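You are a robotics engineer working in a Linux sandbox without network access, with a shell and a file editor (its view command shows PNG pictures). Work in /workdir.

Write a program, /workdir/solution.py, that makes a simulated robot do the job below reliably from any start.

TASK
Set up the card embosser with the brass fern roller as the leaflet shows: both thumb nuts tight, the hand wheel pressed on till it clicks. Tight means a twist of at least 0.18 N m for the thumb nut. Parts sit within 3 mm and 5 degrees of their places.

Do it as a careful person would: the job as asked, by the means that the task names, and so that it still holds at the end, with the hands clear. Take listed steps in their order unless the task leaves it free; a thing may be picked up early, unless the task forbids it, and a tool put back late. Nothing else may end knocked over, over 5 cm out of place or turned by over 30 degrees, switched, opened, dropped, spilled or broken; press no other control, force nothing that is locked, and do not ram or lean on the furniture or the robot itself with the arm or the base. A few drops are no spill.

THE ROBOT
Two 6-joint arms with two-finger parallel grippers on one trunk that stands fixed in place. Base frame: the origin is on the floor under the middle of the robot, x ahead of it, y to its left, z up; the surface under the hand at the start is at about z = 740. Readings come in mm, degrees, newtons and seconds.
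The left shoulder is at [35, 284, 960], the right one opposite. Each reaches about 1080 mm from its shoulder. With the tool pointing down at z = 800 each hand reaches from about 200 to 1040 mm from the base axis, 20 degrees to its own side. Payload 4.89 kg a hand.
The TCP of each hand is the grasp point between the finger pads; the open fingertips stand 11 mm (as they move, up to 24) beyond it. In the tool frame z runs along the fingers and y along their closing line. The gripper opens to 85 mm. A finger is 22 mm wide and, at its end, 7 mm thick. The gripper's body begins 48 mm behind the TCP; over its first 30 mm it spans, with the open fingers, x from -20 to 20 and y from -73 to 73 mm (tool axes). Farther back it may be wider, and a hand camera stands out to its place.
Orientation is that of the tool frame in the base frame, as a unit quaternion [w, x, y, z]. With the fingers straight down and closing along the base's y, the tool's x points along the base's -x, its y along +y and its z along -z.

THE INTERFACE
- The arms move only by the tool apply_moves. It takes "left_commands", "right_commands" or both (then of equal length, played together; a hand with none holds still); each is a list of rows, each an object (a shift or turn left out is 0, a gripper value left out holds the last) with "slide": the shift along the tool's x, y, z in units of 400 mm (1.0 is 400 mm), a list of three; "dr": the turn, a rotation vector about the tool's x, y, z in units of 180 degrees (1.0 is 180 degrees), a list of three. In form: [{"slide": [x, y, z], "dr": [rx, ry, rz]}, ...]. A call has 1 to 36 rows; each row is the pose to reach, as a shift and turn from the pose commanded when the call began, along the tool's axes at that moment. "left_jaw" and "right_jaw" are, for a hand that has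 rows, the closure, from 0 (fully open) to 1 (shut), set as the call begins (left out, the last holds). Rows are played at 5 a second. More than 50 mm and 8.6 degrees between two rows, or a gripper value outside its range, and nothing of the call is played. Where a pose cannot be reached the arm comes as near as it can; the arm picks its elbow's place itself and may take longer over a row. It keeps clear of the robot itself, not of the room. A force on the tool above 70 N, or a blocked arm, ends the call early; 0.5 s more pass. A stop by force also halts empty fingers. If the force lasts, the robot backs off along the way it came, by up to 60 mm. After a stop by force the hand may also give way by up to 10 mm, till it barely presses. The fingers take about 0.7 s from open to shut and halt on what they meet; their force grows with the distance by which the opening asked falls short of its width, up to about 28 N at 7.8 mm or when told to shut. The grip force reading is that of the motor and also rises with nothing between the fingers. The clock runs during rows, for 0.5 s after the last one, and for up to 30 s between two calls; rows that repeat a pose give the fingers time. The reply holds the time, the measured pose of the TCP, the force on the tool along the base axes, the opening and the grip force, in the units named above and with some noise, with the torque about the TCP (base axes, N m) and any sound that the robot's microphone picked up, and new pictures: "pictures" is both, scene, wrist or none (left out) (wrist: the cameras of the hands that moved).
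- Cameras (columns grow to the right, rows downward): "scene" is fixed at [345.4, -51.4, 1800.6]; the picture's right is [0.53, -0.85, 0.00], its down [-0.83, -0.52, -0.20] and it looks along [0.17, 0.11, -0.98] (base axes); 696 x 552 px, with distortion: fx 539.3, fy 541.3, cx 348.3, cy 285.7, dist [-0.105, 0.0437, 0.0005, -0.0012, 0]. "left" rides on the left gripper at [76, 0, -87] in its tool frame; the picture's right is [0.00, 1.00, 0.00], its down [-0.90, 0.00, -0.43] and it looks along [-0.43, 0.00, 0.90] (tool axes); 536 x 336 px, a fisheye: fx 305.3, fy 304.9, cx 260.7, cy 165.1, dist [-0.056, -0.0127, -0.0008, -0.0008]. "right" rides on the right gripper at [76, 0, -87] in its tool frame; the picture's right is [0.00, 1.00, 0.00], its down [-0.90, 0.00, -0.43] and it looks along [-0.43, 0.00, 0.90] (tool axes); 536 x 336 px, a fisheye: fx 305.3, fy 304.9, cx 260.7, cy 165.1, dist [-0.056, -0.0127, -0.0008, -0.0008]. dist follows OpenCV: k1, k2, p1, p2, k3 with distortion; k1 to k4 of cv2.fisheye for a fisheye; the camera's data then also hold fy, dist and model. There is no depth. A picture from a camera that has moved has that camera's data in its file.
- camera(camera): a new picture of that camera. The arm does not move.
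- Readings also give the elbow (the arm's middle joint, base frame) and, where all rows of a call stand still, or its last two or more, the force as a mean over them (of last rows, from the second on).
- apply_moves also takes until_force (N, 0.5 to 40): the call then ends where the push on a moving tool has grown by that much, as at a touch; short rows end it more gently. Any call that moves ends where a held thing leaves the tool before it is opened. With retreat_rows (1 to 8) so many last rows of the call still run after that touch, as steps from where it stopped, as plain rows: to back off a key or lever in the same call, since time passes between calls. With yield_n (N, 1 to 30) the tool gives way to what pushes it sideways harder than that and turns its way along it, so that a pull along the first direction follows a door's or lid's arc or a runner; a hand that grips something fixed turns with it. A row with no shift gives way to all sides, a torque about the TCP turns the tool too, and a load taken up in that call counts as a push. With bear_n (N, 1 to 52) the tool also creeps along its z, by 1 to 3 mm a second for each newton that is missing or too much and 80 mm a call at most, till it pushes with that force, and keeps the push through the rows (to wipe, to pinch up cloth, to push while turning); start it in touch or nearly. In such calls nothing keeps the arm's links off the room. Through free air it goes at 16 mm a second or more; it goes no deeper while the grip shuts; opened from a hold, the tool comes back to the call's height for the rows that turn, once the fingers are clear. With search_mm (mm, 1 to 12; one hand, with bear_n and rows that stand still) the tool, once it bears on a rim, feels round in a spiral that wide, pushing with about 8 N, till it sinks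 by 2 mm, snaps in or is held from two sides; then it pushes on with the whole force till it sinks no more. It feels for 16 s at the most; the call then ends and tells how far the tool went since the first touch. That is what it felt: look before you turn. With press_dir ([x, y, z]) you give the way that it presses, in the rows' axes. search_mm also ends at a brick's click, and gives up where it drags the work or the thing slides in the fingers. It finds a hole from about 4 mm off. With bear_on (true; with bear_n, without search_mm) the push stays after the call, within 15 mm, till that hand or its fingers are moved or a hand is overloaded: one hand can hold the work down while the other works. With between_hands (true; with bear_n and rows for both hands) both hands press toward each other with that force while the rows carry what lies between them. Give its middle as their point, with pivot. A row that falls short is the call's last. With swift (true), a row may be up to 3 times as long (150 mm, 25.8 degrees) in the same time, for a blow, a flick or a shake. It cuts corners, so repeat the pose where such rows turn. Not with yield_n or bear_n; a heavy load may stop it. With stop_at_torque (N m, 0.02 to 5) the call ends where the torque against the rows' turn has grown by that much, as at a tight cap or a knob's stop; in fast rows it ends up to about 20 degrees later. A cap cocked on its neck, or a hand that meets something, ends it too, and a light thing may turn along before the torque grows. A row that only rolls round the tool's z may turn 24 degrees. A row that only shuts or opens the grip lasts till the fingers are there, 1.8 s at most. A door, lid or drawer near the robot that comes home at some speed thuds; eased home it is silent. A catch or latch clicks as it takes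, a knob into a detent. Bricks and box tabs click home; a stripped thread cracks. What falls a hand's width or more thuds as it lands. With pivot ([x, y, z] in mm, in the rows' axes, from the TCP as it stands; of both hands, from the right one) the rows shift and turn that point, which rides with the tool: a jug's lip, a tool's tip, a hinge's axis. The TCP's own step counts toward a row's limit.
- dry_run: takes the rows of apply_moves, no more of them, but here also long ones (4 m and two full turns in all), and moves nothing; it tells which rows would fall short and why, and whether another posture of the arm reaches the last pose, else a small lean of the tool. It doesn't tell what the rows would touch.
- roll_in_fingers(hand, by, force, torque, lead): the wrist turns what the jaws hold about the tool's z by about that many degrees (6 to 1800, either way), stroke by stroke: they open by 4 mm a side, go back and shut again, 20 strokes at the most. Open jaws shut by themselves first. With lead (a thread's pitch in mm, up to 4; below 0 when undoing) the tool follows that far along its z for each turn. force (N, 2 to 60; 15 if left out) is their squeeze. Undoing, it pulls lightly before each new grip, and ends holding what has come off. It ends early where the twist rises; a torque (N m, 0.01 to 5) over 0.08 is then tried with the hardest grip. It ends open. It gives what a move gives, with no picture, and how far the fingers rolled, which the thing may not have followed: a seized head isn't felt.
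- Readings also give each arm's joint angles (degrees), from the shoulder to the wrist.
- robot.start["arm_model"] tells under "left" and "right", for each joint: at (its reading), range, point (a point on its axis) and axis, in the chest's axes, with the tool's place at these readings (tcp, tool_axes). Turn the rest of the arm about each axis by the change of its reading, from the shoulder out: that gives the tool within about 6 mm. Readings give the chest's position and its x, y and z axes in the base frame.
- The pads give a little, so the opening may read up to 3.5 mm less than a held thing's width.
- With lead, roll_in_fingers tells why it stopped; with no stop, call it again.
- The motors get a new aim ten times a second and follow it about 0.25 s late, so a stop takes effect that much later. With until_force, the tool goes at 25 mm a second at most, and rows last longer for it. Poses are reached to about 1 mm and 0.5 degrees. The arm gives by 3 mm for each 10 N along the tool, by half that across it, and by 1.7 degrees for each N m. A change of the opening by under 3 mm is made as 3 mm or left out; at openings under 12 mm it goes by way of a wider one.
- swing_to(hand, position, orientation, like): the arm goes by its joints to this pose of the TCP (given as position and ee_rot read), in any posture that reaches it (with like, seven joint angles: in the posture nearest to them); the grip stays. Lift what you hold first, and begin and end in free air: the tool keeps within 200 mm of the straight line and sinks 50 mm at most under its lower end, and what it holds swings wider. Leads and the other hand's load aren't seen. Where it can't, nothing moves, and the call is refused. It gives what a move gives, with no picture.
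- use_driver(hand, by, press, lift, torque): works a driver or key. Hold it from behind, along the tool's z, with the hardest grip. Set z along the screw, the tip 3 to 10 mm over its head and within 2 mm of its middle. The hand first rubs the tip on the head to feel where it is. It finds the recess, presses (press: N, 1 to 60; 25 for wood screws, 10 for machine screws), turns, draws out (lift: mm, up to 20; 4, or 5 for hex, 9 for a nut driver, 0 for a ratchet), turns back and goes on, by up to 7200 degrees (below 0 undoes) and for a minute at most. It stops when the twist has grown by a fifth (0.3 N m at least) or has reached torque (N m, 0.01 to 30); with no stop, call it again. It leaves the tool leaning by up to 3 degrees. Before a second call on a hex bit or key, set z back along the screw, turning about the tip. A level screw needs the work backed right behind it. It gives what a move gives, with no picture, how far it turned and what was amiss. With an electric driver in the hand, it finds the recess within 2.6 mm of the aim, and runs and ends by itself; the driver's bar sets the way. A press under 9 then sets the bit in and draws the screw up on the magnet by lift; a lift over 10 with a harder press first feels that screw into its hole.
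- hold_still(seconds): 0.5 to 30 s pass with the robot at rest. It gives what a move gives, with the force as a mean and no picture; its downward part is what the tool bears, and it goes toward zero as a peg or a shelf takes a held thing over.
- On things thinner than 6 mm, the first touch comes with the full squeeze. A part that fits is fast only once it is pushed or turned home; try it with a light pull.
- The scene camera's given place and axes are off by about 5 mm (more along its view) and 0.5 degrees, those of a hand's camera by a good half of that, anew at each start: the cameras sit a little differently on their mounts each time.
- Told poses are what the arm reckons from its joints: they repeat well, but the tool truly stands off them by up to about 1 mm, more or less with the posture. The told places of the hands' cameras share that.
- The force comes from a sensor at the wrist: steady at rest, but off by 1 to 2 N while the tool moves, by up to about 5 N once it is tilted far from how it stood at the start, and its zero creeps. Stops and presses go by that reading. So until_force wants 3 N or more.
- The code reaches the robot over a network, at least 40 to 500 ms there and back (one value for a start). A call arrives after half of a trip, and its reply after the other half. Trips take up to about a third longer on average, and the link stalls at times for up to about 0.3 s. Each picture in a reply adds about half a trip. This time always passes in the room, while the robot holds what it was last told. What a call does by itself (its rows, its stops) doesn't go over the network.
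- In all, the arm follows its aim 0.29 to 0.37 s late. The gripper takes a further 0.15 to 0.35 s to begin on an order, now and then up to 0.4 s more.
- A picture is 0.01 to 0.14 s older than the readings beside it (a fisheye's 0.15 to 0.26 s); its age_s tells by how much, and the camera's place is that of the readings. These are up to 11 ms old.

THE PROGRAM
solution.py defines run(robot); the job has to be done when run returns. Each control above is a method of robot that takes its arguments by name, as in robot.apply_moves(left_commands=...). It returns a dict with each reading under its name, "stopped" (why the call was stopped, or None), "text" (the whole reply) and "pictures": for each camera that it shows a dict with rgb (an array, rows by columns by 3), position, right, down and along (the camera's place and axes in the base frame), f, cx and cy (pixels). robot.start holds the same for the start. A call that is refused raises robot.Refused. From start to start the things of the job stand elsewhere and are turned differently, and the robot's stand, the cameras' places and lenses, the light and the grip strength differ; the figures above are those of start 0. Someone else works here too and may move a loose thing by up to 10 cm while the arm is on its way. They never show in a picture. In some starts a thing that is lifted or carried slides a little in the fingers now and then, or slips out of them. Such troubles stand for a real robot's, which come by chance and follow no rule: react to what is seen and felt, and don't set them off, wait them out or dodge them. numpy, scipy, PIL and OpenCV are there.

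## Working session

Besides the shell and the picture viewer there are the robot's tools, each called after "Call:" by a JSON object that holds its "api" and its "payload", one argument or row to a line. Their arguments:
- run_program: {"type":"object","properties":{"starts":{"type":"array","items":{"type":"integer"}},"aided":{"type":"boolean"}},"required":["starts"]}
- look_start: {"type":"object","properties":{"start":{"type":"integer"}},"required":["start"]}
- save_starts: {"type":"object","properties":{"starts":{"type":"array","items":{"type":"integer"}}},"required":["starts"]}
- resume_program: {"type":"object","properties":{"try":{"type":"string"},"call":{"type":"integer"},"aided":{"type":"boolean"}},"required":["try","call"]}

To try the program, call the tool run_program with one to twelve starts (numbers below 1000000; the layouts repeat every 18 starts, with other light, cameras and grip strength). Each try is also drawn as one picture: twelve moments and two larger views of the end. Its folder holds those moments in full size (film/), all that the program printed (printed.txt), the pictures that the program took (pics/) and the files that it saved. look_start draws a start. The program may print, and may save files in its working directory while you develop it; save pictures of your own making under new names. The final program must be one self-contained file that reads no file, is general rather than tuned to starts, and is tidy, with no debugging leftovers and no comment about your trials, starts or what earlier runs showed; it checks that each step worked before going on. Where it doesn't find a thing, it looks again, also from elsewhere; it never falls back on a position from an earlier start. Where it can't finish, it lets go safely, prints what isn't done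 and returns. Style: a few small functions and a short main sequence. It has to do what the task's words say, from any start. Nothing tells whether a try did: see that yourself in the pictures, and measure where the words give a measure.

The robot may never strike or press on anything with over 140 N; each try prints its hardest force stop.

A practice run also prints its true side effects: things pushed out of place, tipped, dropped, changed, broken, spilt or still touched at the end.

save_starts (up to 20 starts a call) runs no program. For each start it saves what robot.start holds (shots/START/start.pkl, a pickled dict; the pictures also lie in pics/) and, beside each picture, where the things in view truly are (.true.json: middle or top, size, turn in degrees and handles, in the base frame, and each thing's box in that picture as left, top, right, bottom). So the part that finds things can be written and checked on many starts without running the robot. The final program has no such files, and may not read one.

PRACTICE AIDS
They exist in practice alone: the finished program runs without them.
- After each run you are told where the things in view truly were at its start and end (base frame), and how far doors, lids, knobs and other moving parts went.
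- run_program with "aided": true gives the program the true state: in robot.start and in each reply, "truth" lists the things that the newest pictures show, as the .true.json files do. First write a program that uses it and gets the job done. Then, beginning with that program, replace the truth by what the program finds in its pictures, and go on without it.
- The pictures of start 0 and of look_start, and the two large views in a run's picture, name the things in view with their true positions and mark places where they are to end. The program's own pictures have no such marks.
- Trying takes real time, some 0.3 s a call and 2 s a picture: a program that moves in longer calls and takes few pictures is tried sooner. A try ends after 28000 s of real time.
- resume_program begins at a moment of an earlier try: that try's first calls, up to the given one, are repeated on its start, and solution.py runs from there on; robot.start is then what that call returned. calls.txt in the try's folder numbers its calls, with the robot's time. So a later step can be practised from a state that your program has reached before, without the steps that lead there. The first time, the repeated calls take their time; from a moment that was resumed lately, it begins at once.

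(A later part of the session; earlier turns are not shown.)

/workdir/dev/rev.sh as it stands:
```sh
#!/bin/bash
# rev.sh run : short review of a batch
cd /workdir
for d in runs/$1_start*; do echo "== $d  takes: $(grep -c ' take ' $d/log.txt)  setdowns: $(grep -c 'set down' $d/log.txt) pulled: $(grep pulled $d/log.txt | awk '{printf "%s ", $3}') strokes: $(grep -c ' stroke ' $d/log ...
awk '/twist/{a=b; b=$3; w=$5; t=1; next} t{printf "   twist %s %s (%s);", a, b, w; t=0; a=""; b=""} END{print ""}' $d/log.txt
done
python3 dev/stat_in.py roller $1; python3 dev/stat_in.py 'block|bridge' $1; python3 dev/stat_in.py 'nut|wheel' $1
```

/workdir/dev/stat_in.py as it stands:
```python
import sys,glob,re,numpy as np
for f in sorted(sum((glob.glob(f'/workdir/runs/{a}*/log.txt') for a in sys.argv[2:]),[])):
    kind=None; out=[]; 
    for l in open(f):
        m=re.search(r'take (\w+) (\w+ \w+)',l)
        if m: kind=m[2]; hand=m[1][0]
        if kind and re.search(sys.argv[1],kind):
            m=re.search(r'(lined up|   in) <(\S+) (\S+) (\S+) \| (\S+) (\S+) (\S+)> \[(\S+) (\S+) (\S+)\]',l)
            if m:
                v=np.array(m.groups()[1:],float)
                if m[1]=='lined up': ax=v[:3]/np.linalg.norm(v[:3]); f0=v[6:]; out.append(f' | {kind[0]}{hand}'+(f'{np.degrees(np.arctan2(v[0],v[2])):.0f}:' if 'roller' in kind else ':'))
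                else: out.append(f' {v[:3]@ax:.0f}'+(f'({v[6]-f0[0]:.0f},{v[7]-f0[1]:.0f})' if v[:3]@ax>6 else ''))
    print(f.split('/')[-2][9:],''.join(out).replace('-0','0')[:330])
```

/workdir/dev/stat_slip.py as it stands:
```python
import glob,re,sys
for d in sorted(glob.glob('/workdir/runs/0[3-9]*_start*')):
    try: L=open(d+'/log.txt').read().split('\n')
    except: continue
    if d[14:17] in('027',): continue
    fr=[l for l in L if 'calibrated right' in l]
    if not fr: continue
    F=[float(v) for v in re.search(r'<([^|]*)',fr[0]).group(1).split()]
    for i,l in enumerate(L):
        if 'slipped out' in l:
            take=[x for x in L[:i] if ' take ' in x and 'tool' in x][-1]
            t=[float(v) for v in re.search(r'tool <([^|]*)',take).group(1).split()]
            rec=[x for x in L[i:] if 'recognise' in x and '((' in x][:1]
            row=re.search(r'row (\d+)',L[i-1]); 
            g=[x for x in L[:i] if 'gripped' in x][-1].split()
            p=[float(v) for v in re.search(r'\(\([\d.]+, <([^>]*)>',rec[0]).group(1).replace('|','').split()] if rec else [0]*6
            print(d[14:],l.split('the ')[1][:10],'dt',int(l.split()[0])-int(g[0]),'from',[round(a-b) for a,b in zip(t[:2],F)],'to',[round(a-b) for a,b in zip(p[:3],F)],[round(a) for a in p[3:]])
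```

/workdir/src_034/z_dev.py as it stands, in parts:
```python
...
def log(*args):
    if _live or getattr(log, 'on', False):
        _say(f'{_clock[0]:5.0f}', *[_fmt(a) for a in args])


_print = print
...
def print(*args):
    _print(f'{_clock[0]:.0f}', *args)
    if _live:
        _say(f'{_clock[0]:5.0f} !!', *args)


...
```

Call:
{"api": "run_program", "payload": {
  "starts": [191,192,193,194,195,196,197,198,199,200,201,202]
}}

```text
start 191: the program ran to its end; ended at 984 s after 399 calls; force stops 0; side effects: none; picture: runs/034_start191/film.png
truly, at the start (base frame, mm): rubber roller middle [706.0, 290.0, 772.0], turned 4.0 degrees; fern roller middle [777.0, 303.0, 772.0], turned 4.0 degrees; pressure block middle [796.0, 120.0, 752.0], turned 165.0 degrees; pressure block middle [854.0, -399.0, 752.0], turned 78.0 degrees; bridge plate middle [691.0, -299.0, 755.0], turned 70.0 degrees; thumb nut middle [797.0, -172.0, 747.0], turned 2.0 degrees; thumb nut middle [806.0, -330.0, 747.0], turned -115.0 degrees; hand wheel middle [917.0, -294.0, 772.0], turned -151.0 degrees
truly, at the end (base frame, mm): rubber roller middle [835.0, -33.0, 784.0], turned 0.0 degrees; fern roller middle [835.0, -24.0, 820.0], turned 0.0 degrees; pressure block middle [835.0, -80.0, 842.0], turned 90.0 degrees; bridge plate middle [835.0, -24.0, 870.0], turned 90.0 degrees; thumb nut middle [855.0, 30.0, 870.0], turned 115.0 degrees; thumb nut middle [815.0, -80.0, 870.0], turned 113.0 degrees; hand wheel middle [835.0, -102.0, 784.0], turned 0.0 degrees; gift tray middle [705.0, 570.0, 760.0], turned -90.0 degrees
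602 Trying again: the thumb nut slipped out of the fingers.
632 Trying again: the thumb nut slipped out of the fingers.
665 Trying again: the thumb nut slipped out of the fingers.
978 The embosser is set up.

start 192: the program ran to its end; ended at 902 s after 349 calls; force stops 0; side effects: none; picture: runs/034_start192/film.png
truly, at the start (base frame, mm): rubber roller middle [701.0, 349.0, 772.0], turned 8.0 degrees; fern roller middle [771.0, 367.0, 772.0], turned 8.0 degrees; pressure block middle [578.0, -48.0, 752.0], turned 129.0 degrees; pressure block middle [728.0, -197.0, 752.0], turned -151.0 degrees; bridge plate middle [690.0, -338.0, 755.0], turned 93.0 degrees; thumb nut middle [558.0, 60.0, 747.0], turned 134.0 degrees; thumb nut middle [653.0, -211.0, 747.0], turned 137.0 degrees; hand wheel middle [860.0, -238.0, 772.0], turned 170.0 degrees; chock block middle [858.0, -238.0, 746.0], turned -100.0 degrees; embosser leaflet middle [864.0, 26.0, 873.0], turned -88.0 degrees; roller cradle middle [772.0, 367.0, 757.0], turned -82.0 degrees; ribbed roller middle [843.0, 377.0, 772.0], turned 8.0 degrees
truly, at the end (base frame, mm): rubber roller middle [685.0, 17.0, 784.0], turned 0.0 degrees; fern roller middle [685.0, 26.0, 820.0], turned 0.0 degrees; pressure block middle [685.0, -30.0, 842.0], turned -90.0 degrees; bridge plate middle [685.0, 25.0, 870.0], turned -90.0 degrees; thumb nut middle [705.0, 80.0, 870.0], turned -113.0 degrees; thumb nut middle [665.0, -30.0, 870.0], turned -154.0 degrees; hand wheel middle [685.0, -52.0, 784.0], turned 0.0 degrees; gift tray middle [555.0, 620.0, 760.0], turned -90.0 degrees; yellow t-shirt middle [583.0, -696.0, 762.0], its own corners (two of the hem, then the upper outer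 ends) [[564.0, -748.0, 743.0], [582.0, -689.0, 742.0], [650.0, -717.0, 741.0], [471.0, -646.0, 741.0]], the middle of its top edge [591.0, -639.0, 742.0], 22% lying open
599 Trying again: the thumb nut is no longer where it was.
896 The embosser is set up.

start 193: the program ran to its end; ended at 886 s after 350 calls; force stops 0; side effects: none; picture: runs/034_start193/film.png
truly, at the start (base frame, mm): rubber roller middle [625.0, 225.0, 772.0], turned 27.0 degrees; fern roller middle [685.0, 266.0, 772.0], turned 27.0 degrees; pressure block middle [828.0, -195.0, 752.0], turned -158.0 degrees; pressure block middle [731.0, -312.0, 752.0], turned 11.0 degrees; bridge plate middle [680.0, -206.0, 755.0], turned -107.0 degrees; thumb nut middle [978.0, -260.0, 747.0], turned -16.0 degrees; thumb nut middle [640.0, -58.0, 747.0], turned -131.0 degrees; hand wheel middle [906.0, -215.0, 772.0], turned 152.0 degrees; roller cradle middle [686.0, 266.0, 757.0], turned -63.0 degrees; ribbed roller middle [749.0, 299.0, 772.0], turned 27.0 degrees
truly, at the end (base frame, mm): rubber roller middle [735.0, 17.0, 784.0], turned 0.0 degrees; fern roller middle [735.0, 26.0, 820.0], turned 0.0 degrees; pressure block middle [735.0, 80.0, 842.0], turned 90.0 degrees; pressure block middle [735.0, -30.0, 842.0], turned 90.0 degrees; bridge plate middle [735.0, 25.0, 870.0], turned -90.0 degrees; thumb nut middle [715.0, -30.0, 870.0], turned 68.0 degrees; thumb nut middle [755.0, 80.0, 870.0], turned 3.0 degrees; hand wheel middle [735.0, -52.0, 784.0], turned 0.0 degrees; gift tray middle [605.0, 620.0, 760.0], turned -90.0 degrees; yellow t-shirt middle [633.0, -696.0, 762.0], its own corners (two of the hem, then the upper outer ends) [[614.0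, -748.0, 743.0], [632.0, -689.0, 742.0], [700.0, -717.0, 741.0], [521.0, -646.0, 741.0]], the middle of its top edge [641.0, -639.0, 742.0], 22% lying open; roller cradle middle [686.0, 266.0, 757.0], turned -63.0 degrees
879 The embosser is set up.

start 194: the program ran to its end; ended at 800 s after 331 calls; force stops 0; side effects: none; picture: runs/034_start194/film.png
truly, at the start (base frame, mm): rubber roller middle [682.0, 323.0, 772.0], turned 2.0 degrees; fern roller middle [754.0, 335.0, 772.0], turned 2.0 degrees; pressure block middle [889.0, -417.0, 752.0], turned -40.0 degrees; pressure block middle [641.0, 86.0, 752.0], turned 53.0 degrees; bridge plate middle [710.0, -368.0, 755.0], turned -11.0 degrees; thumb nut middle [750.0, -157.0, 747.0], turned 27.0 degrees; thumb nut middle [612.0, -5.0, 747.0], turned 157.0 degrees; hand wheel middle [871.0, -303.0, 772.0], turned 176.0 degrees; chock block middle [870.0, -303.0, 746.0], turned -94.0 degrees
truly, at the end (base frame, mm): rubber roller middle [735.0, -33.0, 784.0], turned 0.0 degrees; fern roller middle [735.0, -24.0, 820.0], turned 0.0 degrees; pressure block middle [735.0, -80.0, 842.0], turned -90.0 degrees; pressure block middle [735.0, 30.0, 842.0], turned 90.0 degrees; bridge plate middle [735.0, -26.0, 870.0], turned 90.0 degrees; thumb nut middle [715.0, -80.0, 870.0], turned -22.0 degrees; thumb nut middle [755.0, 30.0, 870.0], turned -67.0 degrees; hand wheel middle [735.0, -102.0, 784.0], turned 0.0 degrees; gift tray middle [605.0, 570.0, 760.0], turned -90.0 degrees; yellow t-shirt middle [633.0, -746.0, 762.0], its own corners (two of the hem, then the upper outer ends) [[614.0, -798.0, 743.0], [632.0, -739.0, 742.0], [700.0, -767.0, 741.0], [521.0, -696.0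, 741.0]], the middle of its top edge [641.0, -689.0, 742.0], 22% lying open
794 The embosser is set up.

start 195: the program ran to its end; ended at 918 s after 372 calls; force stops 0; side effects: none; picture: runs/034_start195/film.png
truly, at the start (base frame, mm): rubber roller middle [695.0, 338.0, 772.0], turned 10.0 degrees; fern roller middle [765.0, 359.0, 772.0], turned 10.0 degrees; pressure block middle [759.0, 192.0, 752.0], turned -84.0 degrees; pressure block middle [1008.0, -287.0, 752.0], turned -30.0 degrees; bridge plate middle [785.0, -80.0, 755.0], turned -58.0 degrees; thumb nut middle [735.0, -251.0, 747.0], turned 29.0 degrees; thumb nut middle [891.0, -208.0, 747.0], turned -23.0 degrees; hand wheel middle [1027.0, -221.0, 772.0], turned 164.0 degrees; roller cradle middle [765.0, 360.0, 757.0], turned -80.0 degrees
truly, at the end (base frame, mm): rubber roller middle [835.0, 67.0, 784.0], turned 0.0 degrees; fern roller middle [835.0, 76.0, 820.0], turned 0.0 degrees; pressure block middle [835.0, 130.0, 842.0], turned -90.0 degrees; bridge plate middle [834.0, 75.0, 870.0], turned -90.0 degrees; thumb nut middle [815.0, 20.0, 870.0], turned 112.0 degrees; thumb nut middle [855.0, 130.0, 870.0], turned 116.0 degrees; hand wheel middle [835.0, -2.0, 784.0], turned -180.0 degrees
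208 Trying again: the pressure block slipped out of the fingers.
449 Trying again: the thumb nut slipped out of the fingers.
912 The embosser is set up.

start 196: the program ran to its end; ended at 1111 s after 454 calls; force stops 0; side effects: none; picture: runs/034_start196/film.png
truly, at the start (base frame, mm): rubber roller middle [777.0, 378.0, 772.0], turned -5.0 degrees; fern roller middle [850.0, 380.0, 772.0], turned -5.0 degrees; pressure block middle [739.0, -259.0, 752.0], turned -80.0 degrees; pressure block middle [817.0, -168.0, 752.0], turned 112.0 degrees; bridge plate middle [903.0, -310.0, 755.0], turned 92.0 degrees; thumb nut middle [783.0, -372.0, 747.0], turned 60.0 degrees; thumb nut middle [711.0, -40.0, 747.0], turned -44.0 degrees; hand wheel middle [1024.0, -285.0, 772.0], turned -148.0 degrees
truly, at the end (base frame, mm): rubber roller middle [835.0, 17.0, 784.0], turned 0.0 degrees; fern roller middle [835.0, 25.0, 820.0], turned 0.0 degrees; bridge plate middle [835.0, 25.0, 870.0], turned -90.0 degrees; thumb nut middle [815.0, -30.0, 870.0], turned 114.0 degrees; thumb nut middle [855.0, 80.0, 870.0], turned 66.0 degrees; hand wheel middle [835.0, -52.0, 784.0], turned -180.0 degrees; gift tray middle [705.0, 620.0, 760.0], turned -90.0 degrees
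564 Trying again: the thumb nut slipped out of the fingers.
590 Trying again: the thumb nut slipped out of the fingers.
620 Trying again: the thumb nut slipped out of the fingers.
740 Trying again: the thumb nut slipped out of the fingers.
1106 The embosser is set up.

start 197: the program ran to its end; ended at 856 s after 321 calls; force stops 0; side effects: none; picture: runs/034_start197/film.png
truly, at the start (base frame, mm): rubber roller middle [694.0, 435.0, 772.0], turned -1.0 degrees; fern roller middle [766.0, 443.0, 772.0], turned -1.0 degrees; pressure block middle [530.0, 89.0, 752.0], turned -39.0 degrees; pressure block middle [659.0, 193.0, 752.0], turned -148.0 degrees; bridge plate middle [593.0, -179.0, 755.0], turned 75.0 degrees; thumb nut middle [714.0, -279.0, 747.0], turned -111.0 degrees; thumb nut middle [776.0, -264.0, 747.0], turned 80.0 degrees; hand wheel middle [771.0, -209.0, 772.0], turned -180.0 degrees; chock block middle [769.0, -209.0, 746.0], turned -90.0 degrees; roller cradle middle [767.0, 443.0, 757.0], turned -91.0 degrees; ribbed roller middle [838.0, 442.0, 772.0], turned -1.0 degrees; embosser leaflet middle [856.0, 54.0, 873.0], turned -87.0 degrees
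truly, at the end (base frame, mm): rubber roller middle [685.0, 67.0, 784.0], turned 0.0 degrees; fern roller middle [685.0, 75.0, 820.0], turned 0.0 degrees; pressure block middle [685.0, 20.0, 842.0], turned -90.0 degrees; pressure block middle [685.0, 130.0, 842.0], turned -90.0 degrees; bridge plate middle [685.0, 75.0, 870.0], turned 90.0 degrees; thumb nut middle [665.0, 20.0, 870.0], turned 39.0 degrees; thumb nut middle [705.0, 130.0, 870.0], turned 173.0 degrees; hand wheel middle [685.0, -2.0, 784.0], turned -180.0 degrees; yellow t-shirt middle [583.0, -646.0, 762.0], its own corners (two of the hem, then the upper outer ends) [[564.0, -698.0, 743.0], [582.0, -639.0, 742.0], [650.0, -667.0, 741.0], [471.0, -596.0, 741.0]], the middle of its top edge [591.0, -589.0, 742.0], 22% lying open; gift tray middle [555.0, 670.0, 760.0], turned -90.0 degrees
849 The embosser is set up.

start 198: the program ran to its end; ended at 778 s after 317 calls; force stops 0; side effects: none; picture: runs/034_start198/film.png
truly, at the start (base frame, mm): rubber roller middle [578.0, 313.0, 772.0], turned 31.0 degrees; fern roller middle [635.0, 357.0, 772.0], turned 31.0 degrees; pressure block middle [580.0, -271.0, 752.0], turned -101.0 degrees; pressure block middle [823.0, -256.0, 752.0], turned 67.0 degrees; bridge plate middle [568.0, 70.0, 755.0], turned 99.0 degrees; thumb nut middle [667.0, -181.0, 747.0], turned 134.0 degrees; thumb nut middle [562.0, -161.0, 747.0], turned 81.0 degrees; hand wheel middle [833.0, -182.0, 772.0], turned -142.0 degrees; roller cradle middle [636.0, 357.0, 757.0], turned -59.0 degrees; ribbed roller middle [697.0, 394.0, 772.0], turned 31.0 degrees; chock block middle [832.0, -184.0, 746.0], turned -52.0 degrees; yellow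 t-shirt middle [583.0, -646.0, 762.0], its own corners (two of the hem, then the upper outer ends) [[564.0, -698.0, 743.0], [582.0, -639.0, 742.0], [650.0, -667.0, 741.0], [471.0, -596.0, 741.0]], the middle of its top edge [591.0, -589.0, 742.0], 22% lying open
truly, at the end (base frame, mm): rubber roller middle [685.0, 67.0, 784.0], turned 0.0 degrees; fern roller middle [685.0, 76.0, 820.0], turned 0.0 degrees; pressure block middle [685.0, 20.0, 842.0], turned -90.0 degrees; pressure block middle [685.0, 130.0, 842.0], turned 90.0 degrees; bridge plate middle [685.0, 75.0, 870.0], turned 90.0 degrees; thumb nut middle [705.0, 130.0, 870.0], turned -100.0 degrees; thumb nut middle [665.0, 20.0, 870.0], turned -142.0 degrees; hand wheel middle [685.0, -2.0, 784.0], turned 180.0 degrees; yellow t-shirt middle [583.0, -646.0, 762.0], its own corners (two of the hem, then the upper outer ends) [[564.0, -698.0, 743.0], [582.0, -639.0, 742.0], [650.0, -667.0, 741.0], [471.0, -596.0, 741.0]], the middle of its top edge [591.0, -589.0, 742.0], 22% lying open; roller cradle middle [636.0, 357.0, 757.0], turned -59.0 degrees; gift tray middle [555.0, 670.0, 760.0], turned -90.0 degrees; ribbed roller middle [697.0, 394.0, 772.0], turned 31.0 degrees
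772 The embosser is set up.

start 199: the program ran to its end; ended at 844 s after 323 calls; force stops 0; side effects: none; picture: runs/034_start199/film.png
truly, at the start (base frame, mm): rubber roller middle [593.0, 364.0, 772.0], turned 5.0 degrees; fern roller middle [664.0, 378.0, 772.0], turned 5.0 degrees; pressure block middle [598.0, 72.0, 752.0], turned -75.0 degrees; pressure block middle [768.0, -104.0, 752.0], turned 53.0 degrees; bridge plate middle [674.0, -153.0, 755.0], turned 82.0 degrees; thumb nut middle [610.0, -22.0, 747.0], turned 121.0 degrees; thumb nut middle [604.0, -324.0, 747.0], turned -116.0 degrees; hand wheel middle [846.0, -271.0, 772.0], turned 141.0 degrees
truly, at the end (base frame, mm): rubber roller middle [735.0, 67.0, 784.0], turned 0.0 degrees; fern roller middle [735.0, 76.0, 820.0], turned 0.0 degrees; pressure block middle [735.0, 20.0, 842.0], turned 90.0 degrees; bridge plate middle [735.0, 75.0, 870.0], turned 90.0 degrees; thumb nut middle [755.0, 130.0, 870.0], turned -108.0 degrees; thumb nut middle [715.0, 20.0, 870.0], turned -20.0 degrees; hand wheel middle [735.0, -2.0, 784.0], turned 0.0 degrees; roller cradle middle [664.0, 378.0, 757.0], turned -85.0 degrees; yellow t-shirt middle [633.0, -646.0, 762.0], its own corners (two of the hem, then the upper outer ends) [[614.0, -698.0, 743.0], [632.0, -639.0, 742.0], [700.0, -667.0, 741.0], [521.0, -596.0, 741.0]], the middle of its top edge [641.0, -589.0, 742.0], 22% lying open; gift tray middle [605.0, 670.0, 760.0], turned -90.0 degrees; ribbed roller middle [735.0, 384.0, 772.0], turned 5.0 degrees
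258 Trying again: the pressure block is no longer where it was.
838 The embosser is set up.

start 200: the program ran to its end; ended at 844 s after 344 calls; force stops 0; side effects: none; picture: runs/034_start200/film.png
truly, at the start (base frame, mm): rubber roller middle [687.0, 367.0, 772.0], turned 6.0 degrees; fern roller middle [758.0, 383.0, 772.0], turned 6.0 degrees; pressure block middle [684.0, 10.0, 752.0], turned -73.0 degrees; pressure block middle [697.0, -180.0, 752.0], turned -99.0 degrees; bridge plate middle [746.0, -367.0, 755.0], turned -169.0 degrees; thumb nut middle [835.0, -263.0, 747.0], turned -141.0 degrees; thumb nut middle [816.0, -42.0, 747.0], turned -48.0 degrees; hand wheel middle [964.0, -249.0, 772.0], turned -169.0 degrees; roller cradle middle [758.0, 383.0, 757.0], turned -84.0 degrees; ribbed roller middle [829.0, 391.0, 772.0], turned 6.0 degrees; chock block middle [962.0, -250.0, 746.0], turned -78.0 degrees; embosser leaflet middle [954.0, 68.0, 873.0], turned -89.0 degrees
truly, at the end (base frame, mm): rubber roller middle [785.0, 67.0, 784.0], turned 0.0 degrees; fern roller middle [785.0, 75.0, 820.0], turned 0.0 degrees; pressure block middle [785.0, 20.0, 842.0], turned -90.0 degrees; bridge plate middle [785.0, 74.0, 870.0], turned -90.0 degrees; thumb nut middle [765.0, 20.0, 870.0], turned -23.0 degrees; thumb nut middle [805.0, 130.0, 870.0], turned 159.0 degrees; hand wheel middle [785.0, -2.0, 784.0], turned -180.0 degrees; yellow t-shirt middle [683.0, -646.0, 762.0], its own corners (two of the hem, then the upper outer ends) [[664.0, -698.0, 743.0], [682.0, -639.0, 742.0], [750.0, -667.0, 741.0], [571.0, -596.0, 741.0]], the middle of its top edge [691.0, -589.0, 742.0], 22% lying open; gift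 tray middle [655.0, 670.0, 760.0], turned -90.0 degrees
243 Trying again: the pressure block is no longer where it was.
838 The embosser is set up.

start 201: the program ran to its end; ended at 1012 s after 375 calls; force stops 0; side effects: none; picture: runs/034_start201/film.png
truly, at the start (base frame, mm): rubber roller middle [690.0, 469.0, 772.0], turned 2.0 degrees; fern roller middle [761.0, 480.0, 772.0], turned 2.0 degrees; pressure block middle [1030.0, -129.0, 752.0], turned 71.0 degrees; pressure block middle [853.0, -165.0, 752.0], turned 0.0 degrees; bridge plate middle [738.0, -35.0, 755.0], turned 27.0 degrees; thumb nut middle [1054.0, -214.0, 747.0], turned -124.0 degrees; thumb nut middle [714.0, 135.0, 747.0], turned -175.0 degrees; hand wheel middle [919.0, -242.0, 772.0], turned -152.0 degrees
truly, at the end (base frame, mm): rubber roller middle [835.0, 117.0, 784.0], turned 0.0 degrees; fern roller middle [835.0, 126.0, 820.0], turned 0.0 degrees; pressure block middle [835.0, 70.0, 842.0], turned 90.0 degrees; pressure block middle [835.0, 180.0, 842.0], turned -90.0 degrees; bridge plate middle [835.0, 125.0, 870.0], turned -90.0 degrees; thumb nut middle [815.0, 70.0, 870.0], turned 23.0 degrees; thumb nut middle [855.0, 180.0, 870.0], turned -69.0 degrees; hand wheel middle [835.0, 48.0, 784.0], turned -180.0 degrees; yellow t-shirt middle [733.0, -596.0, 762.0], its own corners (two of the hem, then the upper outer ends) [[714.0, -648.0, 743.0], [732.0, -589.0, 742.0], [800.0, -617.0, 741.0], [621.0, -546.0, 741.0]], the middle of its top edge [741.0, -539.0, 742.0], 22% lying open; roller cradle middle [762.0, 480.0, 757.0], turned -88.0 degrees
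1006 The embosser is set up.

start 202: the program ran to its end; ended at 908 s after 346 calls; force stops 0; side effects: none; picture: runs/034_start202/film.png
truly, at the start (base frame, mm): rubber roller middle [678.0, 262.0, 772.0], turned -23.0 degrees; fern roller middle [748.0, 243.0, 772.0], turned -23.0 degrees; pressure block middle [713.0, -301.0, 752.0], turned -124.0 degrees; pressure block middle [688.0, -107.0, 752.0], turned 60.0 degrees; bridge plate middle [858.0, -359.0, 755.0], turned 64.0 degrees; thumb nut middle [627.0, -79.0, 747.0], turned 111.0 degrees; thumb nut middle [1015.0, -283.0, 747.0], turned -95.0 degrees; hand wheel middle [963.0, -350.0, 772.0], turned -175.0 degrees; roller cradle middle [748.0, 242.0, 757.0], turned -113.0 degrees
truly, at the end (base frame, mm): rubber roller middle [785.0, -33.0, 784.0], turned 0.0 degrees; fern roller middle [785.0, -24.0, 820.0], turned 0.0 degrees; bridge plate middle [785.0, -25.0, 870.0], turned 90.0 degrees; thumb nut middle [805.0, 30.0, 870.0], turned -114.0 degrees; thumb nut middle [765.0, -80.0, 870.0], turned -23.0 degrees; hand wheel middle [785.0, -102.0, 784.0], turned -180.0 degrees; gift tray middle [655.0, 570.0, 760.0], turned -90.0 degrees
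901 The embosser is set up.
```

```bash
cd /workdir; dev/rev.sh 034; grep -l LEANT runs/034*/log.txt; python3 dev/stat_slip.py | grep ^034
```

```text
== runs/034_start191  takes: 13  setdowns: 2 pulled: 0.00 0.00  strokes: 13 snap: 22  other sounds: thud 
   twist 0.30 0.38 (24.00);   twist 0.25 0.35 (24.00);
== runs/034_start192  takes: 9  setdowns: 0 pulled: 0.00 0.00  strokes: 12 snap: 22  other sounds: 
   twist 0.30 0.32 (23.90);   twist 0.29 0.32 (23.90);
== runs/034_start193  takes: 9  setdowns: 1 pulled: 0.10 0.00  strokes: 12 snap: 22  other sounds: 
   twist 0.31 0.32 (23.90);   twist 0.27 0.35 (23.90);
== runs/034_start194  takes: 8  setdowns: 0 pulled: 0.00 0.00  strokes: 12 snap: 18  other sounds: 
   twist 0.28 0.29 (23.90);   twist 0.27 0.33 (23.90);
== runs/034_start195  takes: 11  setdowns: 1 pulled: 0.00 0.00  strokes: 12 snap: 18  other sounds: 
   twist 0.23 0.25 (25.50);   twist 0.24 0.34 (24.00);
== runs/034_start196  takes: 16  setdowns: 4 pulled: 0.10 0.00  strokes: 13 snap: 22  other sounds: thud 
   twist 0.26 0.30 (24.40);   twist 0.24 0.35 (23.90);
== runs/034_start197  takes: 8  setdowns: 0 pulled: 0.00 0.00  strokes: 12 snap: 22  other sounds: 
   twist 0.36 0.31 (24.30);   twist 0.28 0.32 (24.00);
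== runs/034_start198  takes: 8  setdowns: 0 pulled: 0.00 0.10  strokes: 12 snap: 22  other sounds: 
   twist 0.20 0.34 (24.40);   twist 0.28 0.30 (23.90);
== runs/034_start199  takes: 9  setdowns: 0 pulled: 0.00 0.10  strokes: 12 snap: 18  other sounds: 
   twist 0.21 0.21 (25.20);   twist 0.22 0.35 (24.00);
== runs/034_start200  takes: 9  setdowns: 0 pulled: 0.10 0.00  strokes: 12 snap: 22  other sounds: 
   twist 0.25 0.28 (25.20);   twist 0.26 0.41 (23.90);
== runs/034_start201  takes: 11  setdowns: 3 pulled: 0.00 0.00  strokes: 12 snap: 18  other sounds: 
   twist 0.29 0.38 (24.00);   twist 0.27 0.30 (24.00);
== runs/034_start202  takes: 9  setdowns: 1 pulled: 0.00 0.00  strokes: 13 snap: 22  other sounds: 
   twist 0.32 0.31 (24.00);   twist 0.27 0.32 (24.00);
191  | rl10: 1 | fl10: 1
192  | rl0: 0 | fl0: 0
193  | rl0: 1 | fl-2: 1
194  | rl0: 0 | fl0: 1
195  | rl0: 71(0,0) 1 | fl0: 1
196  | rl0: 1 | fl0: 1
197  | rl0: 1 | fl2: 1
198  | rl0: 1 | fl0: 1
199  | rl0: 1 | fl0: 1
200  | rl0: 4 1 | fl0: 3 2
201  | rl0: 73(-1,0) 1 | fl0: 1
202  | rl0: 3 1 | fl0: 1
191  | pl: -1 | pr: 0 | br: 0
192  | pr: 0 | pr: 0 | br: 0
193  | pr: 0 | pr: 0 | br: 0
194  | pl: 2 | pr: 1 | br: 0
195  | pl: 3 3 | pr: 0 | bl: 0
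196  | pr: -1 | pr: 1 | br: 0
197  | pl: 0 | pl: 0 | br: 0
198  | pr: 0 | pr: 0 | bl: 1
199  | pl: 0 | pr: 0 | br: 0
200  | pl: 1 | pr: 0 | br: 0
201  | pl: -1 | pl: 0 | bl: 1
202  | pl: 0 | pr: 0 | br: 0
191  | tl: 5 | tr: 4 | hr: 1
192  | tl: 5 | tr: 5 | hr: 11(-2,1) 1
193  | tl: 6(0,0) | tr: 4 | hr: 1
194  | tl: 4 | tr: 4 | hr: 11(0,1) 1
195  | tl: 5 | tr: 5 | hr: 1
196  | tl: 5 | tr: 4 | hr: 13(0,-1) 1
197  | tr: 5 | tr: 4 | hr: 11(-1,1) 0
198  | tr: 5 | tr: 5 | hr: 1
199  | tl: 5 | tr: 4 | hr: 13(0,0) 1
200  | tl: 5 | tr: 4 | hr: 0
201  | tl: 5 | tl: 4 | hr: 13(0,-1) 1
202  | tl: 5 | tr: 4 | hr: 1
034_start191 thumb nut  dt 1 from [-30, -305] to [-29, -305, 0] [0, 0, 0]
034_start191 thumb nut  dt 6 from [-29, -305] to [-6, -169, 0] [0, 0, 0]
034_start191 thumb nut  dt 9 from [-6, -169] to [-17, -82, 4] [-8, -57, 160]
034_start195 pressure b dt 3 from [-76, 117] to [-79, 116, 0] [0, 0, 2]
034_start195 thumb nut  dt 5 from [-60, -179] to [-71, -221, 0] [0, 0, 0]
034_start196 thumb nut  dt 4 from [-52, -397] to [-32, -292, 0] [0, 0, 0]
034_start196 thumb nut  dt 1 from [-32, -292] to [-31, -292, 0] [0, 0, 0]
034_start196 thumb nut  dt 5 from [-31, -292] to [48, -189, 13] [12, -122, -122]
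034_start196 thumb nut  dt 9 from [-19, -179] to [-16, -96, 0] [0, 0, 0]
```

View /workdir/runs/034_start196/film.png

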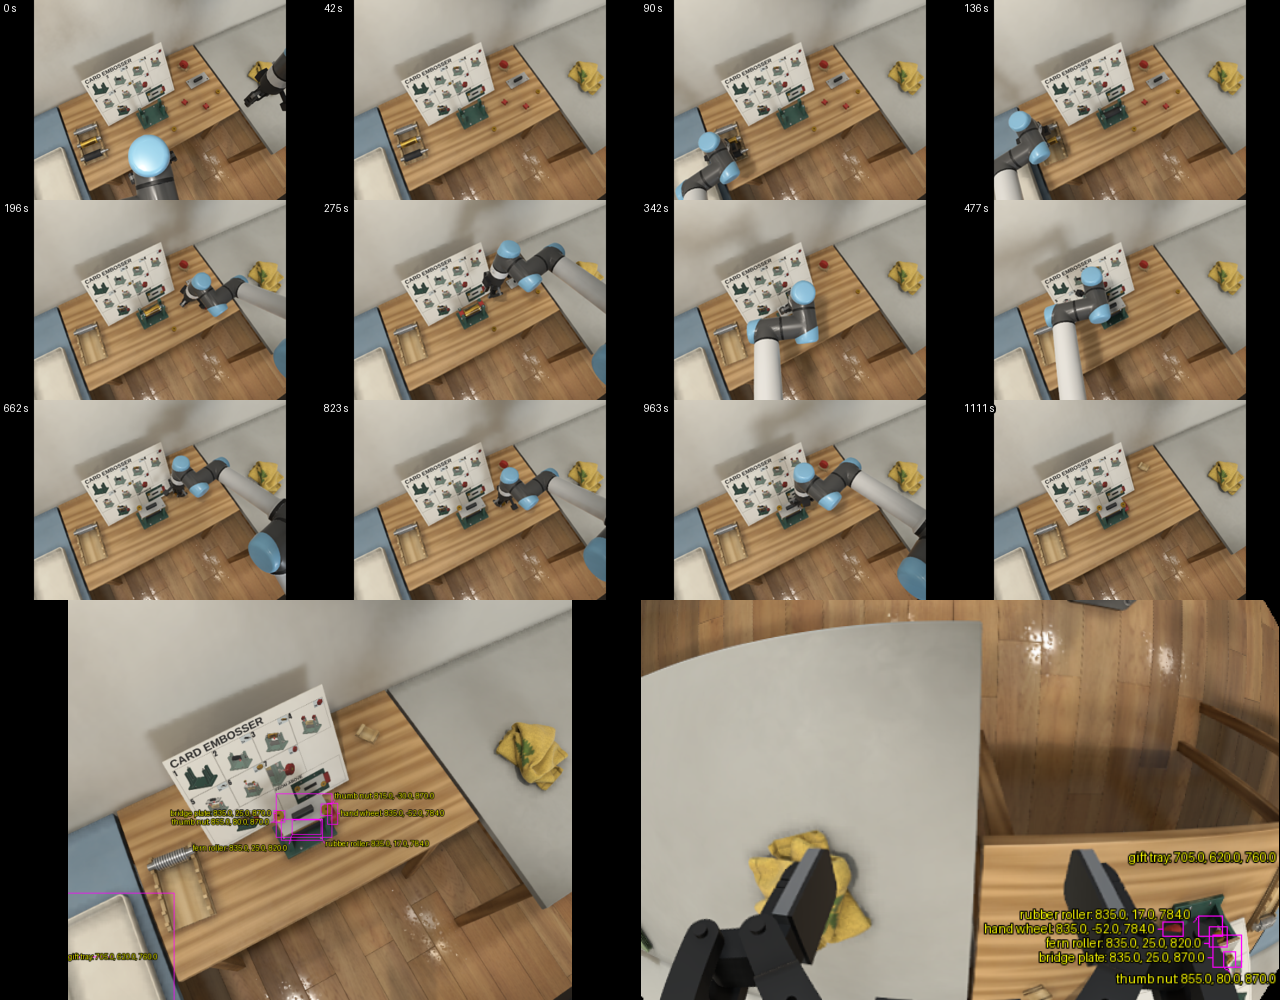

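```bash
cd /workdir; grep -E 'stroke|twist|gripped' runs/034_start199/log.txt | sed -n '7,45p' | cut -c1-170; echo; grep -E 'twist' runs/034_start195/log.txt | head -14 | cut -c1-100; cat runs/034_start199/printed.txt; ls runs/034_start199 | grep -v pkl
```

```text
  470   gripped <0.1 0.1 -0.3 | 0.5 -0.0 -0.0> 25.60 33.70 [2.40 1.40 0.10]
  475   stroke -120.21 [-0.43 -0.10 -0.71] [1.40 3.10 -0.60] [-0.10 0.01 0.02] 25.60
  485   gripped <-0.2 -0.3 -0.4 | -0.3 -0.2 0.1> 25.60 33.90 [-0.40 0.10 0.70]
  491   stroke -119.88 [-0.09 -0.22 -0.71] [0.10 -0.20 0.40] [-0.03 -0.01 -0.01] 25.60
  502   gripped <0.2 -0.1 -0.0 | 0.3 0.2 0.1> 25.60 34.00 [0.20 0.40 0.70]
  507   stroke -120.19 [-0.08 -0.50 -0.01] [0.10 0.50 -2.50] [-0.10 0.00 0.03] 25.60
  518   gripped <-0.0 -0.4 -0.0 | -0.2 0.1 0.2> 25.60 33.50 [-0.10 0.10 0.10]
  523   stroke -119.80 [-0.02 -0.28 -0.41] [0.80 0.30 0.20] [-0.05 0.13 -0.01] 25.60
  533   gripped <-0.2 -0.2 -0.5 | 0.0 0.1 0.1> 25.60 33.80 [0.90 0.80 0.50]
  538   stroke -120.00 [-0.09 -0.22 -0.41] [0.60 0.70 0.30] [-0.09 0.10 -0.01] 25.60
  548   gripped <-0.1 -0.1 -0.0 | 0.3 0.2 -0.1> 25.60 34.10 [1.80 2.10 0.60]
  552   stroke -78.00 [-0.09 -0.22 -0.41] [0.10 0.60 0.00] [-0.08 0.01 -0.07] 25.20
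  554     twist 0.21 -80.19 25.20
  555     twist 0.21 -83.11 25.20
  593   gripped <-0.8 0.2 0.1 | 0.1 -0.1 0.1> 24.00 33.80 [0.00 0.20 0.80]
  649   gripped <0.1 -0.2 -0.1 | 0.3 -0.0 -0.0> 25.20 33.80 [1.80 0.50 1.40]
  654   stroke -120.17 [-0.14 -0.44 -0.41] [1.10 3.20 0.60] [-0.05 0.00 0.04] 25.20
  664   gripped <0.3 -0.4 -0.4 | 0.0 -0.0 0.1> 25.20 33.40 [0.40 0.70 1.40]
  669   stroke -120.07 [0.05 -0.61 -0.71] [0.50 3.20 0.40] [-0.11 -0.06 0.01] 25.20
  679   gripped <0.3 -0.4 -0.5 | 0.2 -0.1 -0.1> 25.20 33.90 [0.20 0.50 0.10]
  684   stroke -120.49 [-0.01 -0.53 -0.61] [1.80 2.10 0.10] [0.03 0.06 0.02] 24.80
  694   gripped <0.0 -0.4 0.3 | 0.1 -0.2 -0.0> 24.80 33.90 [2.40 1.00 0.10]
  700   stroke -120.11 [0.09 -0.33 -0.01] [0.10 0.20 -2.10] [-0.05 0.05 0.02] 24.80
  710   gripped <-0.1 -0.5 -0.4 | -0.1 0.0 0.1> 24.80 33.80 [1.90 1.60 1.00]
  715   stroke -120.05 [0.01 -0.39 -0.61] [0.20 0.70 0.80] [-0.06 -0.02 0.01] 24.00
  725   gripped <0.0 -0.3 0.3 | -0.0 0.0 0.1> 24.00 34.20 [1.60 0.80 -0.20]
  730   stroke -97.50 [-0.07 -0.45 -0.01] [1.50 1.20 0.20] [-0.01 0.09 -0.14] 24.00
  732     twist 0.19 -100.33 24.00
  733     twist 0.13 -103.19 24.00
  734     twist 0.23 -105.99 24.00
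  735     twist 0.22 -108.81 24.00
  737     twist 0.35 -111.94 24.00
  780   gripped <-0.3 0.2 0.0 | 0.1 -0.3 0.1> 51.60 34.00 [0.10 1.20 0.40]

  623     twist 0.07 -77.78 25.50
  624     twist 0.13 -80.69 25.50
  625     twist 0.12 -83.69 25.50
  626     twist 0.18 -86.45 25.50
  628     twist 0.23 -89.38 25.50
  629     twist 0.25 -92.31 25.50
  806     twist 0.12 -96.51 24.00
  808     twist 0.11 -99.60 24.00
  809     twist 0.12 -102.52 24.00
  810     twist 0.21 -105.55 24.00
  811     twist 0.21 -108.27 24.00
  812     twist 0.29 -111.55 24.00
  814     twist 0.24 -114.31 24.00
  815     twist 0.34 -117.29 24.00
258 Trying again: the pressure block is no longer where it was.
838 The embosser is set up.
calls.txt
film
film.png
log.txt
pics
printed.txt
solution.py
```

```bash
cd /workdir; awk '$0 ~ / 5[45][0-9]\.[0-9]/' runs/034_start199/calls.txt | cut -c1-220; head -3 runs/034_start199/calls.txt | cut -c1-200; cat exp.sh; python3 - <<'E'
import glob,re,numpy as np
v=[]
for f in glob.glob('/workdir/runs/03[2-4]*/log.txt'):
    for l in open(f):
        if ' stroke ' in l:
            roll=float(l.split()[2]); z=float(re.findall(r'\[([^\]]*)\]',l)[2].split()[2])
            if roll<-119: v.append(z)
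v=np.array(v); print(len(v),v.mean(),v.std(),np.percentile(v,[1,5,50,95,99]))
E
```

```text
208 540.2 s apply_moves
209 543.7 s apply_moves
210 545.9 s apply_moves
211 547.8 s apply_moves
212 552.4 s apply_moves
213 553.8 s apply_moves
214 555.1 s apply_moves
215 557.4 s apply_moves
216 559.6 s apply_moves
1 2.7 s apply_moves
2 5.3 s apply_moves
3 6.4 s apply_moves
#!/bin/bash
# exp.sh file : dev build with an experiment's run() appended
cd /workdir; cat src/[a-z]_*.py $1 > solution.py; python3 -m py_compile solution.py && wc -l solution.py
374 0.016524064171122992 0.022768380564633685 [-0.0327 -0.02    0.02    0.05    0.07  ]
```

```bash
cd /workdir; cat > dev/exp20.py <<'E'


def run(robot):
    name = 'left'
    def tz(r): return r[name + '_ft_torque'][2]
    def rows(a, n=1): return {name + '_commands': [{'slide': [0, 0, 0], 'dr': [0, 0, a / 180]}] * n}
    def mean(n=6): return np.round([tz(robot.apply_moves(**rows(0))) for _ in range(n)], 2)
    _print('held, single rows', mean(10))
    _print('held, 8 rows', [tz(robot.apply_moves(**rows(0, 8))) for _ in range(6)])
    _print('held, hold_still', [tz(robot.hold_still(seconds=1.0)) for _ in range(6)])
    _print(robot.hold_still(seconds=1.0)['text'])
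    for k in range(12):
        r = robot.apply_moves(**rows(1.5))
        m = mean()
        _print(k, tz(r), m, m.mean().round(3), r[name + '_gripper_width'])
    robot.apply_moves(**rows(0, 4), **{name + '_jaw': 0.63})
    m = mean(10); _print('open', m, m.mean())
    _print('open, hold_still', [tz(robot.hold_still(seconds=1.0)) for _ in range(6)])
E
./exp.sh dev/exp20.py
```

```text
1552 solution.py
```

Call:
{"api": "resume_program", "payload": {
  "try": "034_start199",
  "call": 214
}}

```text
start 199: the program ran to its end; ended at 710 s after 124 calls; force stops 0; side effects: none; picture: runs/035_start199/film.png
truly, at the start (base frame, mm): rubber roller middle [593.0, 364.0, 772.0], turned 5.0 degrees; fern roller middle [664.0, 378.0, 772.0], turned 5.0 degrees; pressure block middle [598.0, 72.0, 752.0], turned -75.0 degrees; pressure block middle [768.0, -104.0, 752.0], turned 53.0 degrees; bridge plate middle [674.0, -153.0, 755.0], turned 82.0 degrees; thumb nut middle [610.0, -22.0, 747.0], turned 121.0 degrees; thumb nut middle [604.0, -324.0, 747.0], turned -116.0 degrees; hand wheel middle [846.0, -271.0, 772.0], turned 141.0 degrees
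truly, at the end (base frame, mm): rubber roller middle [735.0, 66.0, 784.0], turned 0.0 degrees; fern roller middle [735.0, 75.0, 820.0], turned 0.0 degrees; pressure block middle [735.0, 130.0, 842.0], turned -90.0 degrees; pressure block middle [735.0, 20.0, 842.0], turned 90.0 degrees; bridge plate middle [735.0, 75.0, 870.0], turned 90.0 degrees; thumb nut middle [755.0, 130.0, 870.0], turned -123.0 degrees; thumb nut middle [604.0, -324.0, 747.0], turned -116.0 degrees; hand wheel middle [846.0, -271.0, 772.0], turned 141.0 degrees; embosser leaflet middle [908.0, 65.0, 873.0], turned -89.0 degrees; ribbed roller middle [735.0, 384.0, 772.0], turned 5.0 degrees; roller cradle middle [664.0, 378.0, 757.0], turned -85.0 degrees; yellow t-shirt middle [633.0, -646.0, 762.0], its own corners (two of the hem, then the upper outer ends) [[614.0, -698.0, 743.0], [632.0, -639.0, 742.0], [700.0, -667.0, 741.0], [521.0, -596.0, 741.0]], the middle of its top edge [641.0, -589.0, 742.0], 22% lying open; chock block middle [845.0, -270.0, 746.0], turned -129.0 degrees
held, single rows [0.1  0.1  0.11 0.11 0.1  0.09 0.11 0.1  0.09 0.1 ]
held, 8 rows [0.11, 0.11, 0.11, 0.12, 0.1, 0.1]
held, hold_still [0.11, 0.12, 0.11, 0.12, 0.1, 0.13]
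clock: 593.4
left_position: [754.6, 129.6, 890.2]
left_ee_rot: [0.001, 0.741, 0.671, 0.0]
left_force: [-1.5, 0.8, 1.3]
left_mean force: [0.11, 0.53, 0.47]
left_ft_torque: [0.0, 0.08, 0.07]
left_gripper_width: 25.2
left_grasp_force: 33.6
left_joint angles: [12.4, 40.9, 0.0, 71.5, 112.4, 90.0, -83.3]
left_elbow: [330.0, 353.1, 1281.0]
right_position: [440.4, -470.5, 1058.7]
right_ee_rot: [0.0, 0.001, 1.0, 0.002]
right_force: [0.0, 0.2, 0.2]
right_mean force: [0.12, 0.34, 0.19]
right_ft_torque: [-0.04, -0.01, 0.0]
right_gripper_width: 85.2
right_grasp_force: 0.1
right_joint angles: [-28.1, -17.4, 0.0, 116.8, 99.4, 89.8, -28.0]
right_elbow: [-48.9, -353.9, 1365.9]
chest position: [-0.2, -0.1, 960.0]
chest axes: [[1.0, 0.0, 0.0], [0.0, 1.0, 0.0], [0.0, 0.0, 1.0]]
0 0.33 [0.15 0.13 0.11 0.13 0.13 0.11] 0.127 25.2
1 0.4 [0.19 0.15 0.12 0.13 0.14 0.13] 0.143 25.2
2 0.43 [0.22 0.15 0.15 0.15 0.13 0.17] 0.162 25.2
3 0.42 [0.2  0.18 0.14 0.14 0.15 0.16] 0.162 25.2
4 0.45 [0.2  0.15 0.14 0.14 0.17 0.18] 0.163 25.2
5 0.47 [0.2  0.2  0.13 0.19 0.2  0.15] 0.178 25.2
6 0.39 [0.19 0.19 0.17 0.17 0.15 0.16] 0.172 25.2
7 0.41 [0.21 0.17 0.17 0.18 0.18 0.16] 0.178 25.2
8 0.41 [0.19 0.2  0.16 0.15 0.18 0.17] 0.175 25.2
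9 0.38 [0.24 0.17 0.16 0.15 0.17 0.14] 0.172 25.6
10 0.35 [0.18 0.17 0.16 0.15 0.16 0.16] 0.163 25.6
11 0.33 [0.19 0.15 0.15 0.13 0.14 0.08] 0.14 25.6
open [-0.01 -0.01  0.   -0.01 -0.01  0.   -0.01 -0.01 -0.01 -0.01] -0.007999999999999998
open, hold_still [-0.01, -0.01, -0.01, 0.0, -0.01, 0.0]
```

```bash
cd /workdir; ls -la dev/exp*.py | awk '{print $5,$9}' | tr '\n' ' '; echo; grep -l -i 'torque' dev/*.py | tr '\n' ' '; echo; ls runs | sed 's/_start.*//' | uniq -c | awk '{printf "%s(%s) ",$2,$1}'; echo; grep -il 'roll_in_fingers' runs/*/calls.txt | head -20
```

```text
2804 dev/exp1.py 2248 dev/exp2.py 893 dev/exp20.py 139 dev/exp3.py 1813 dev/exp4.py 1328 dev/exp5.py 17267 dev/exp6.py 2899 dev/exp7.py 
dev/exp1.py dev/exp2.py dev/exp20.py dev/exp6.py dev/solution_old.py 
002(1) 003(1) 004(1) 005(1) 006(1) 007(1) 008(1) 009(1) 010(1) 011(5) 012(4) 013(2) 014(1) 015(1) 016(1) 017(1) 018(4) 019(4) 020(4) 021(8) 022(2) 023(9) 024(1) 025(1) 026(12) 027(6) 028(12) 029(1) 030(1) 031(10) 032(12) 033(12) 034(12) 035(1) 
runs/009_start0/calls.txt
```

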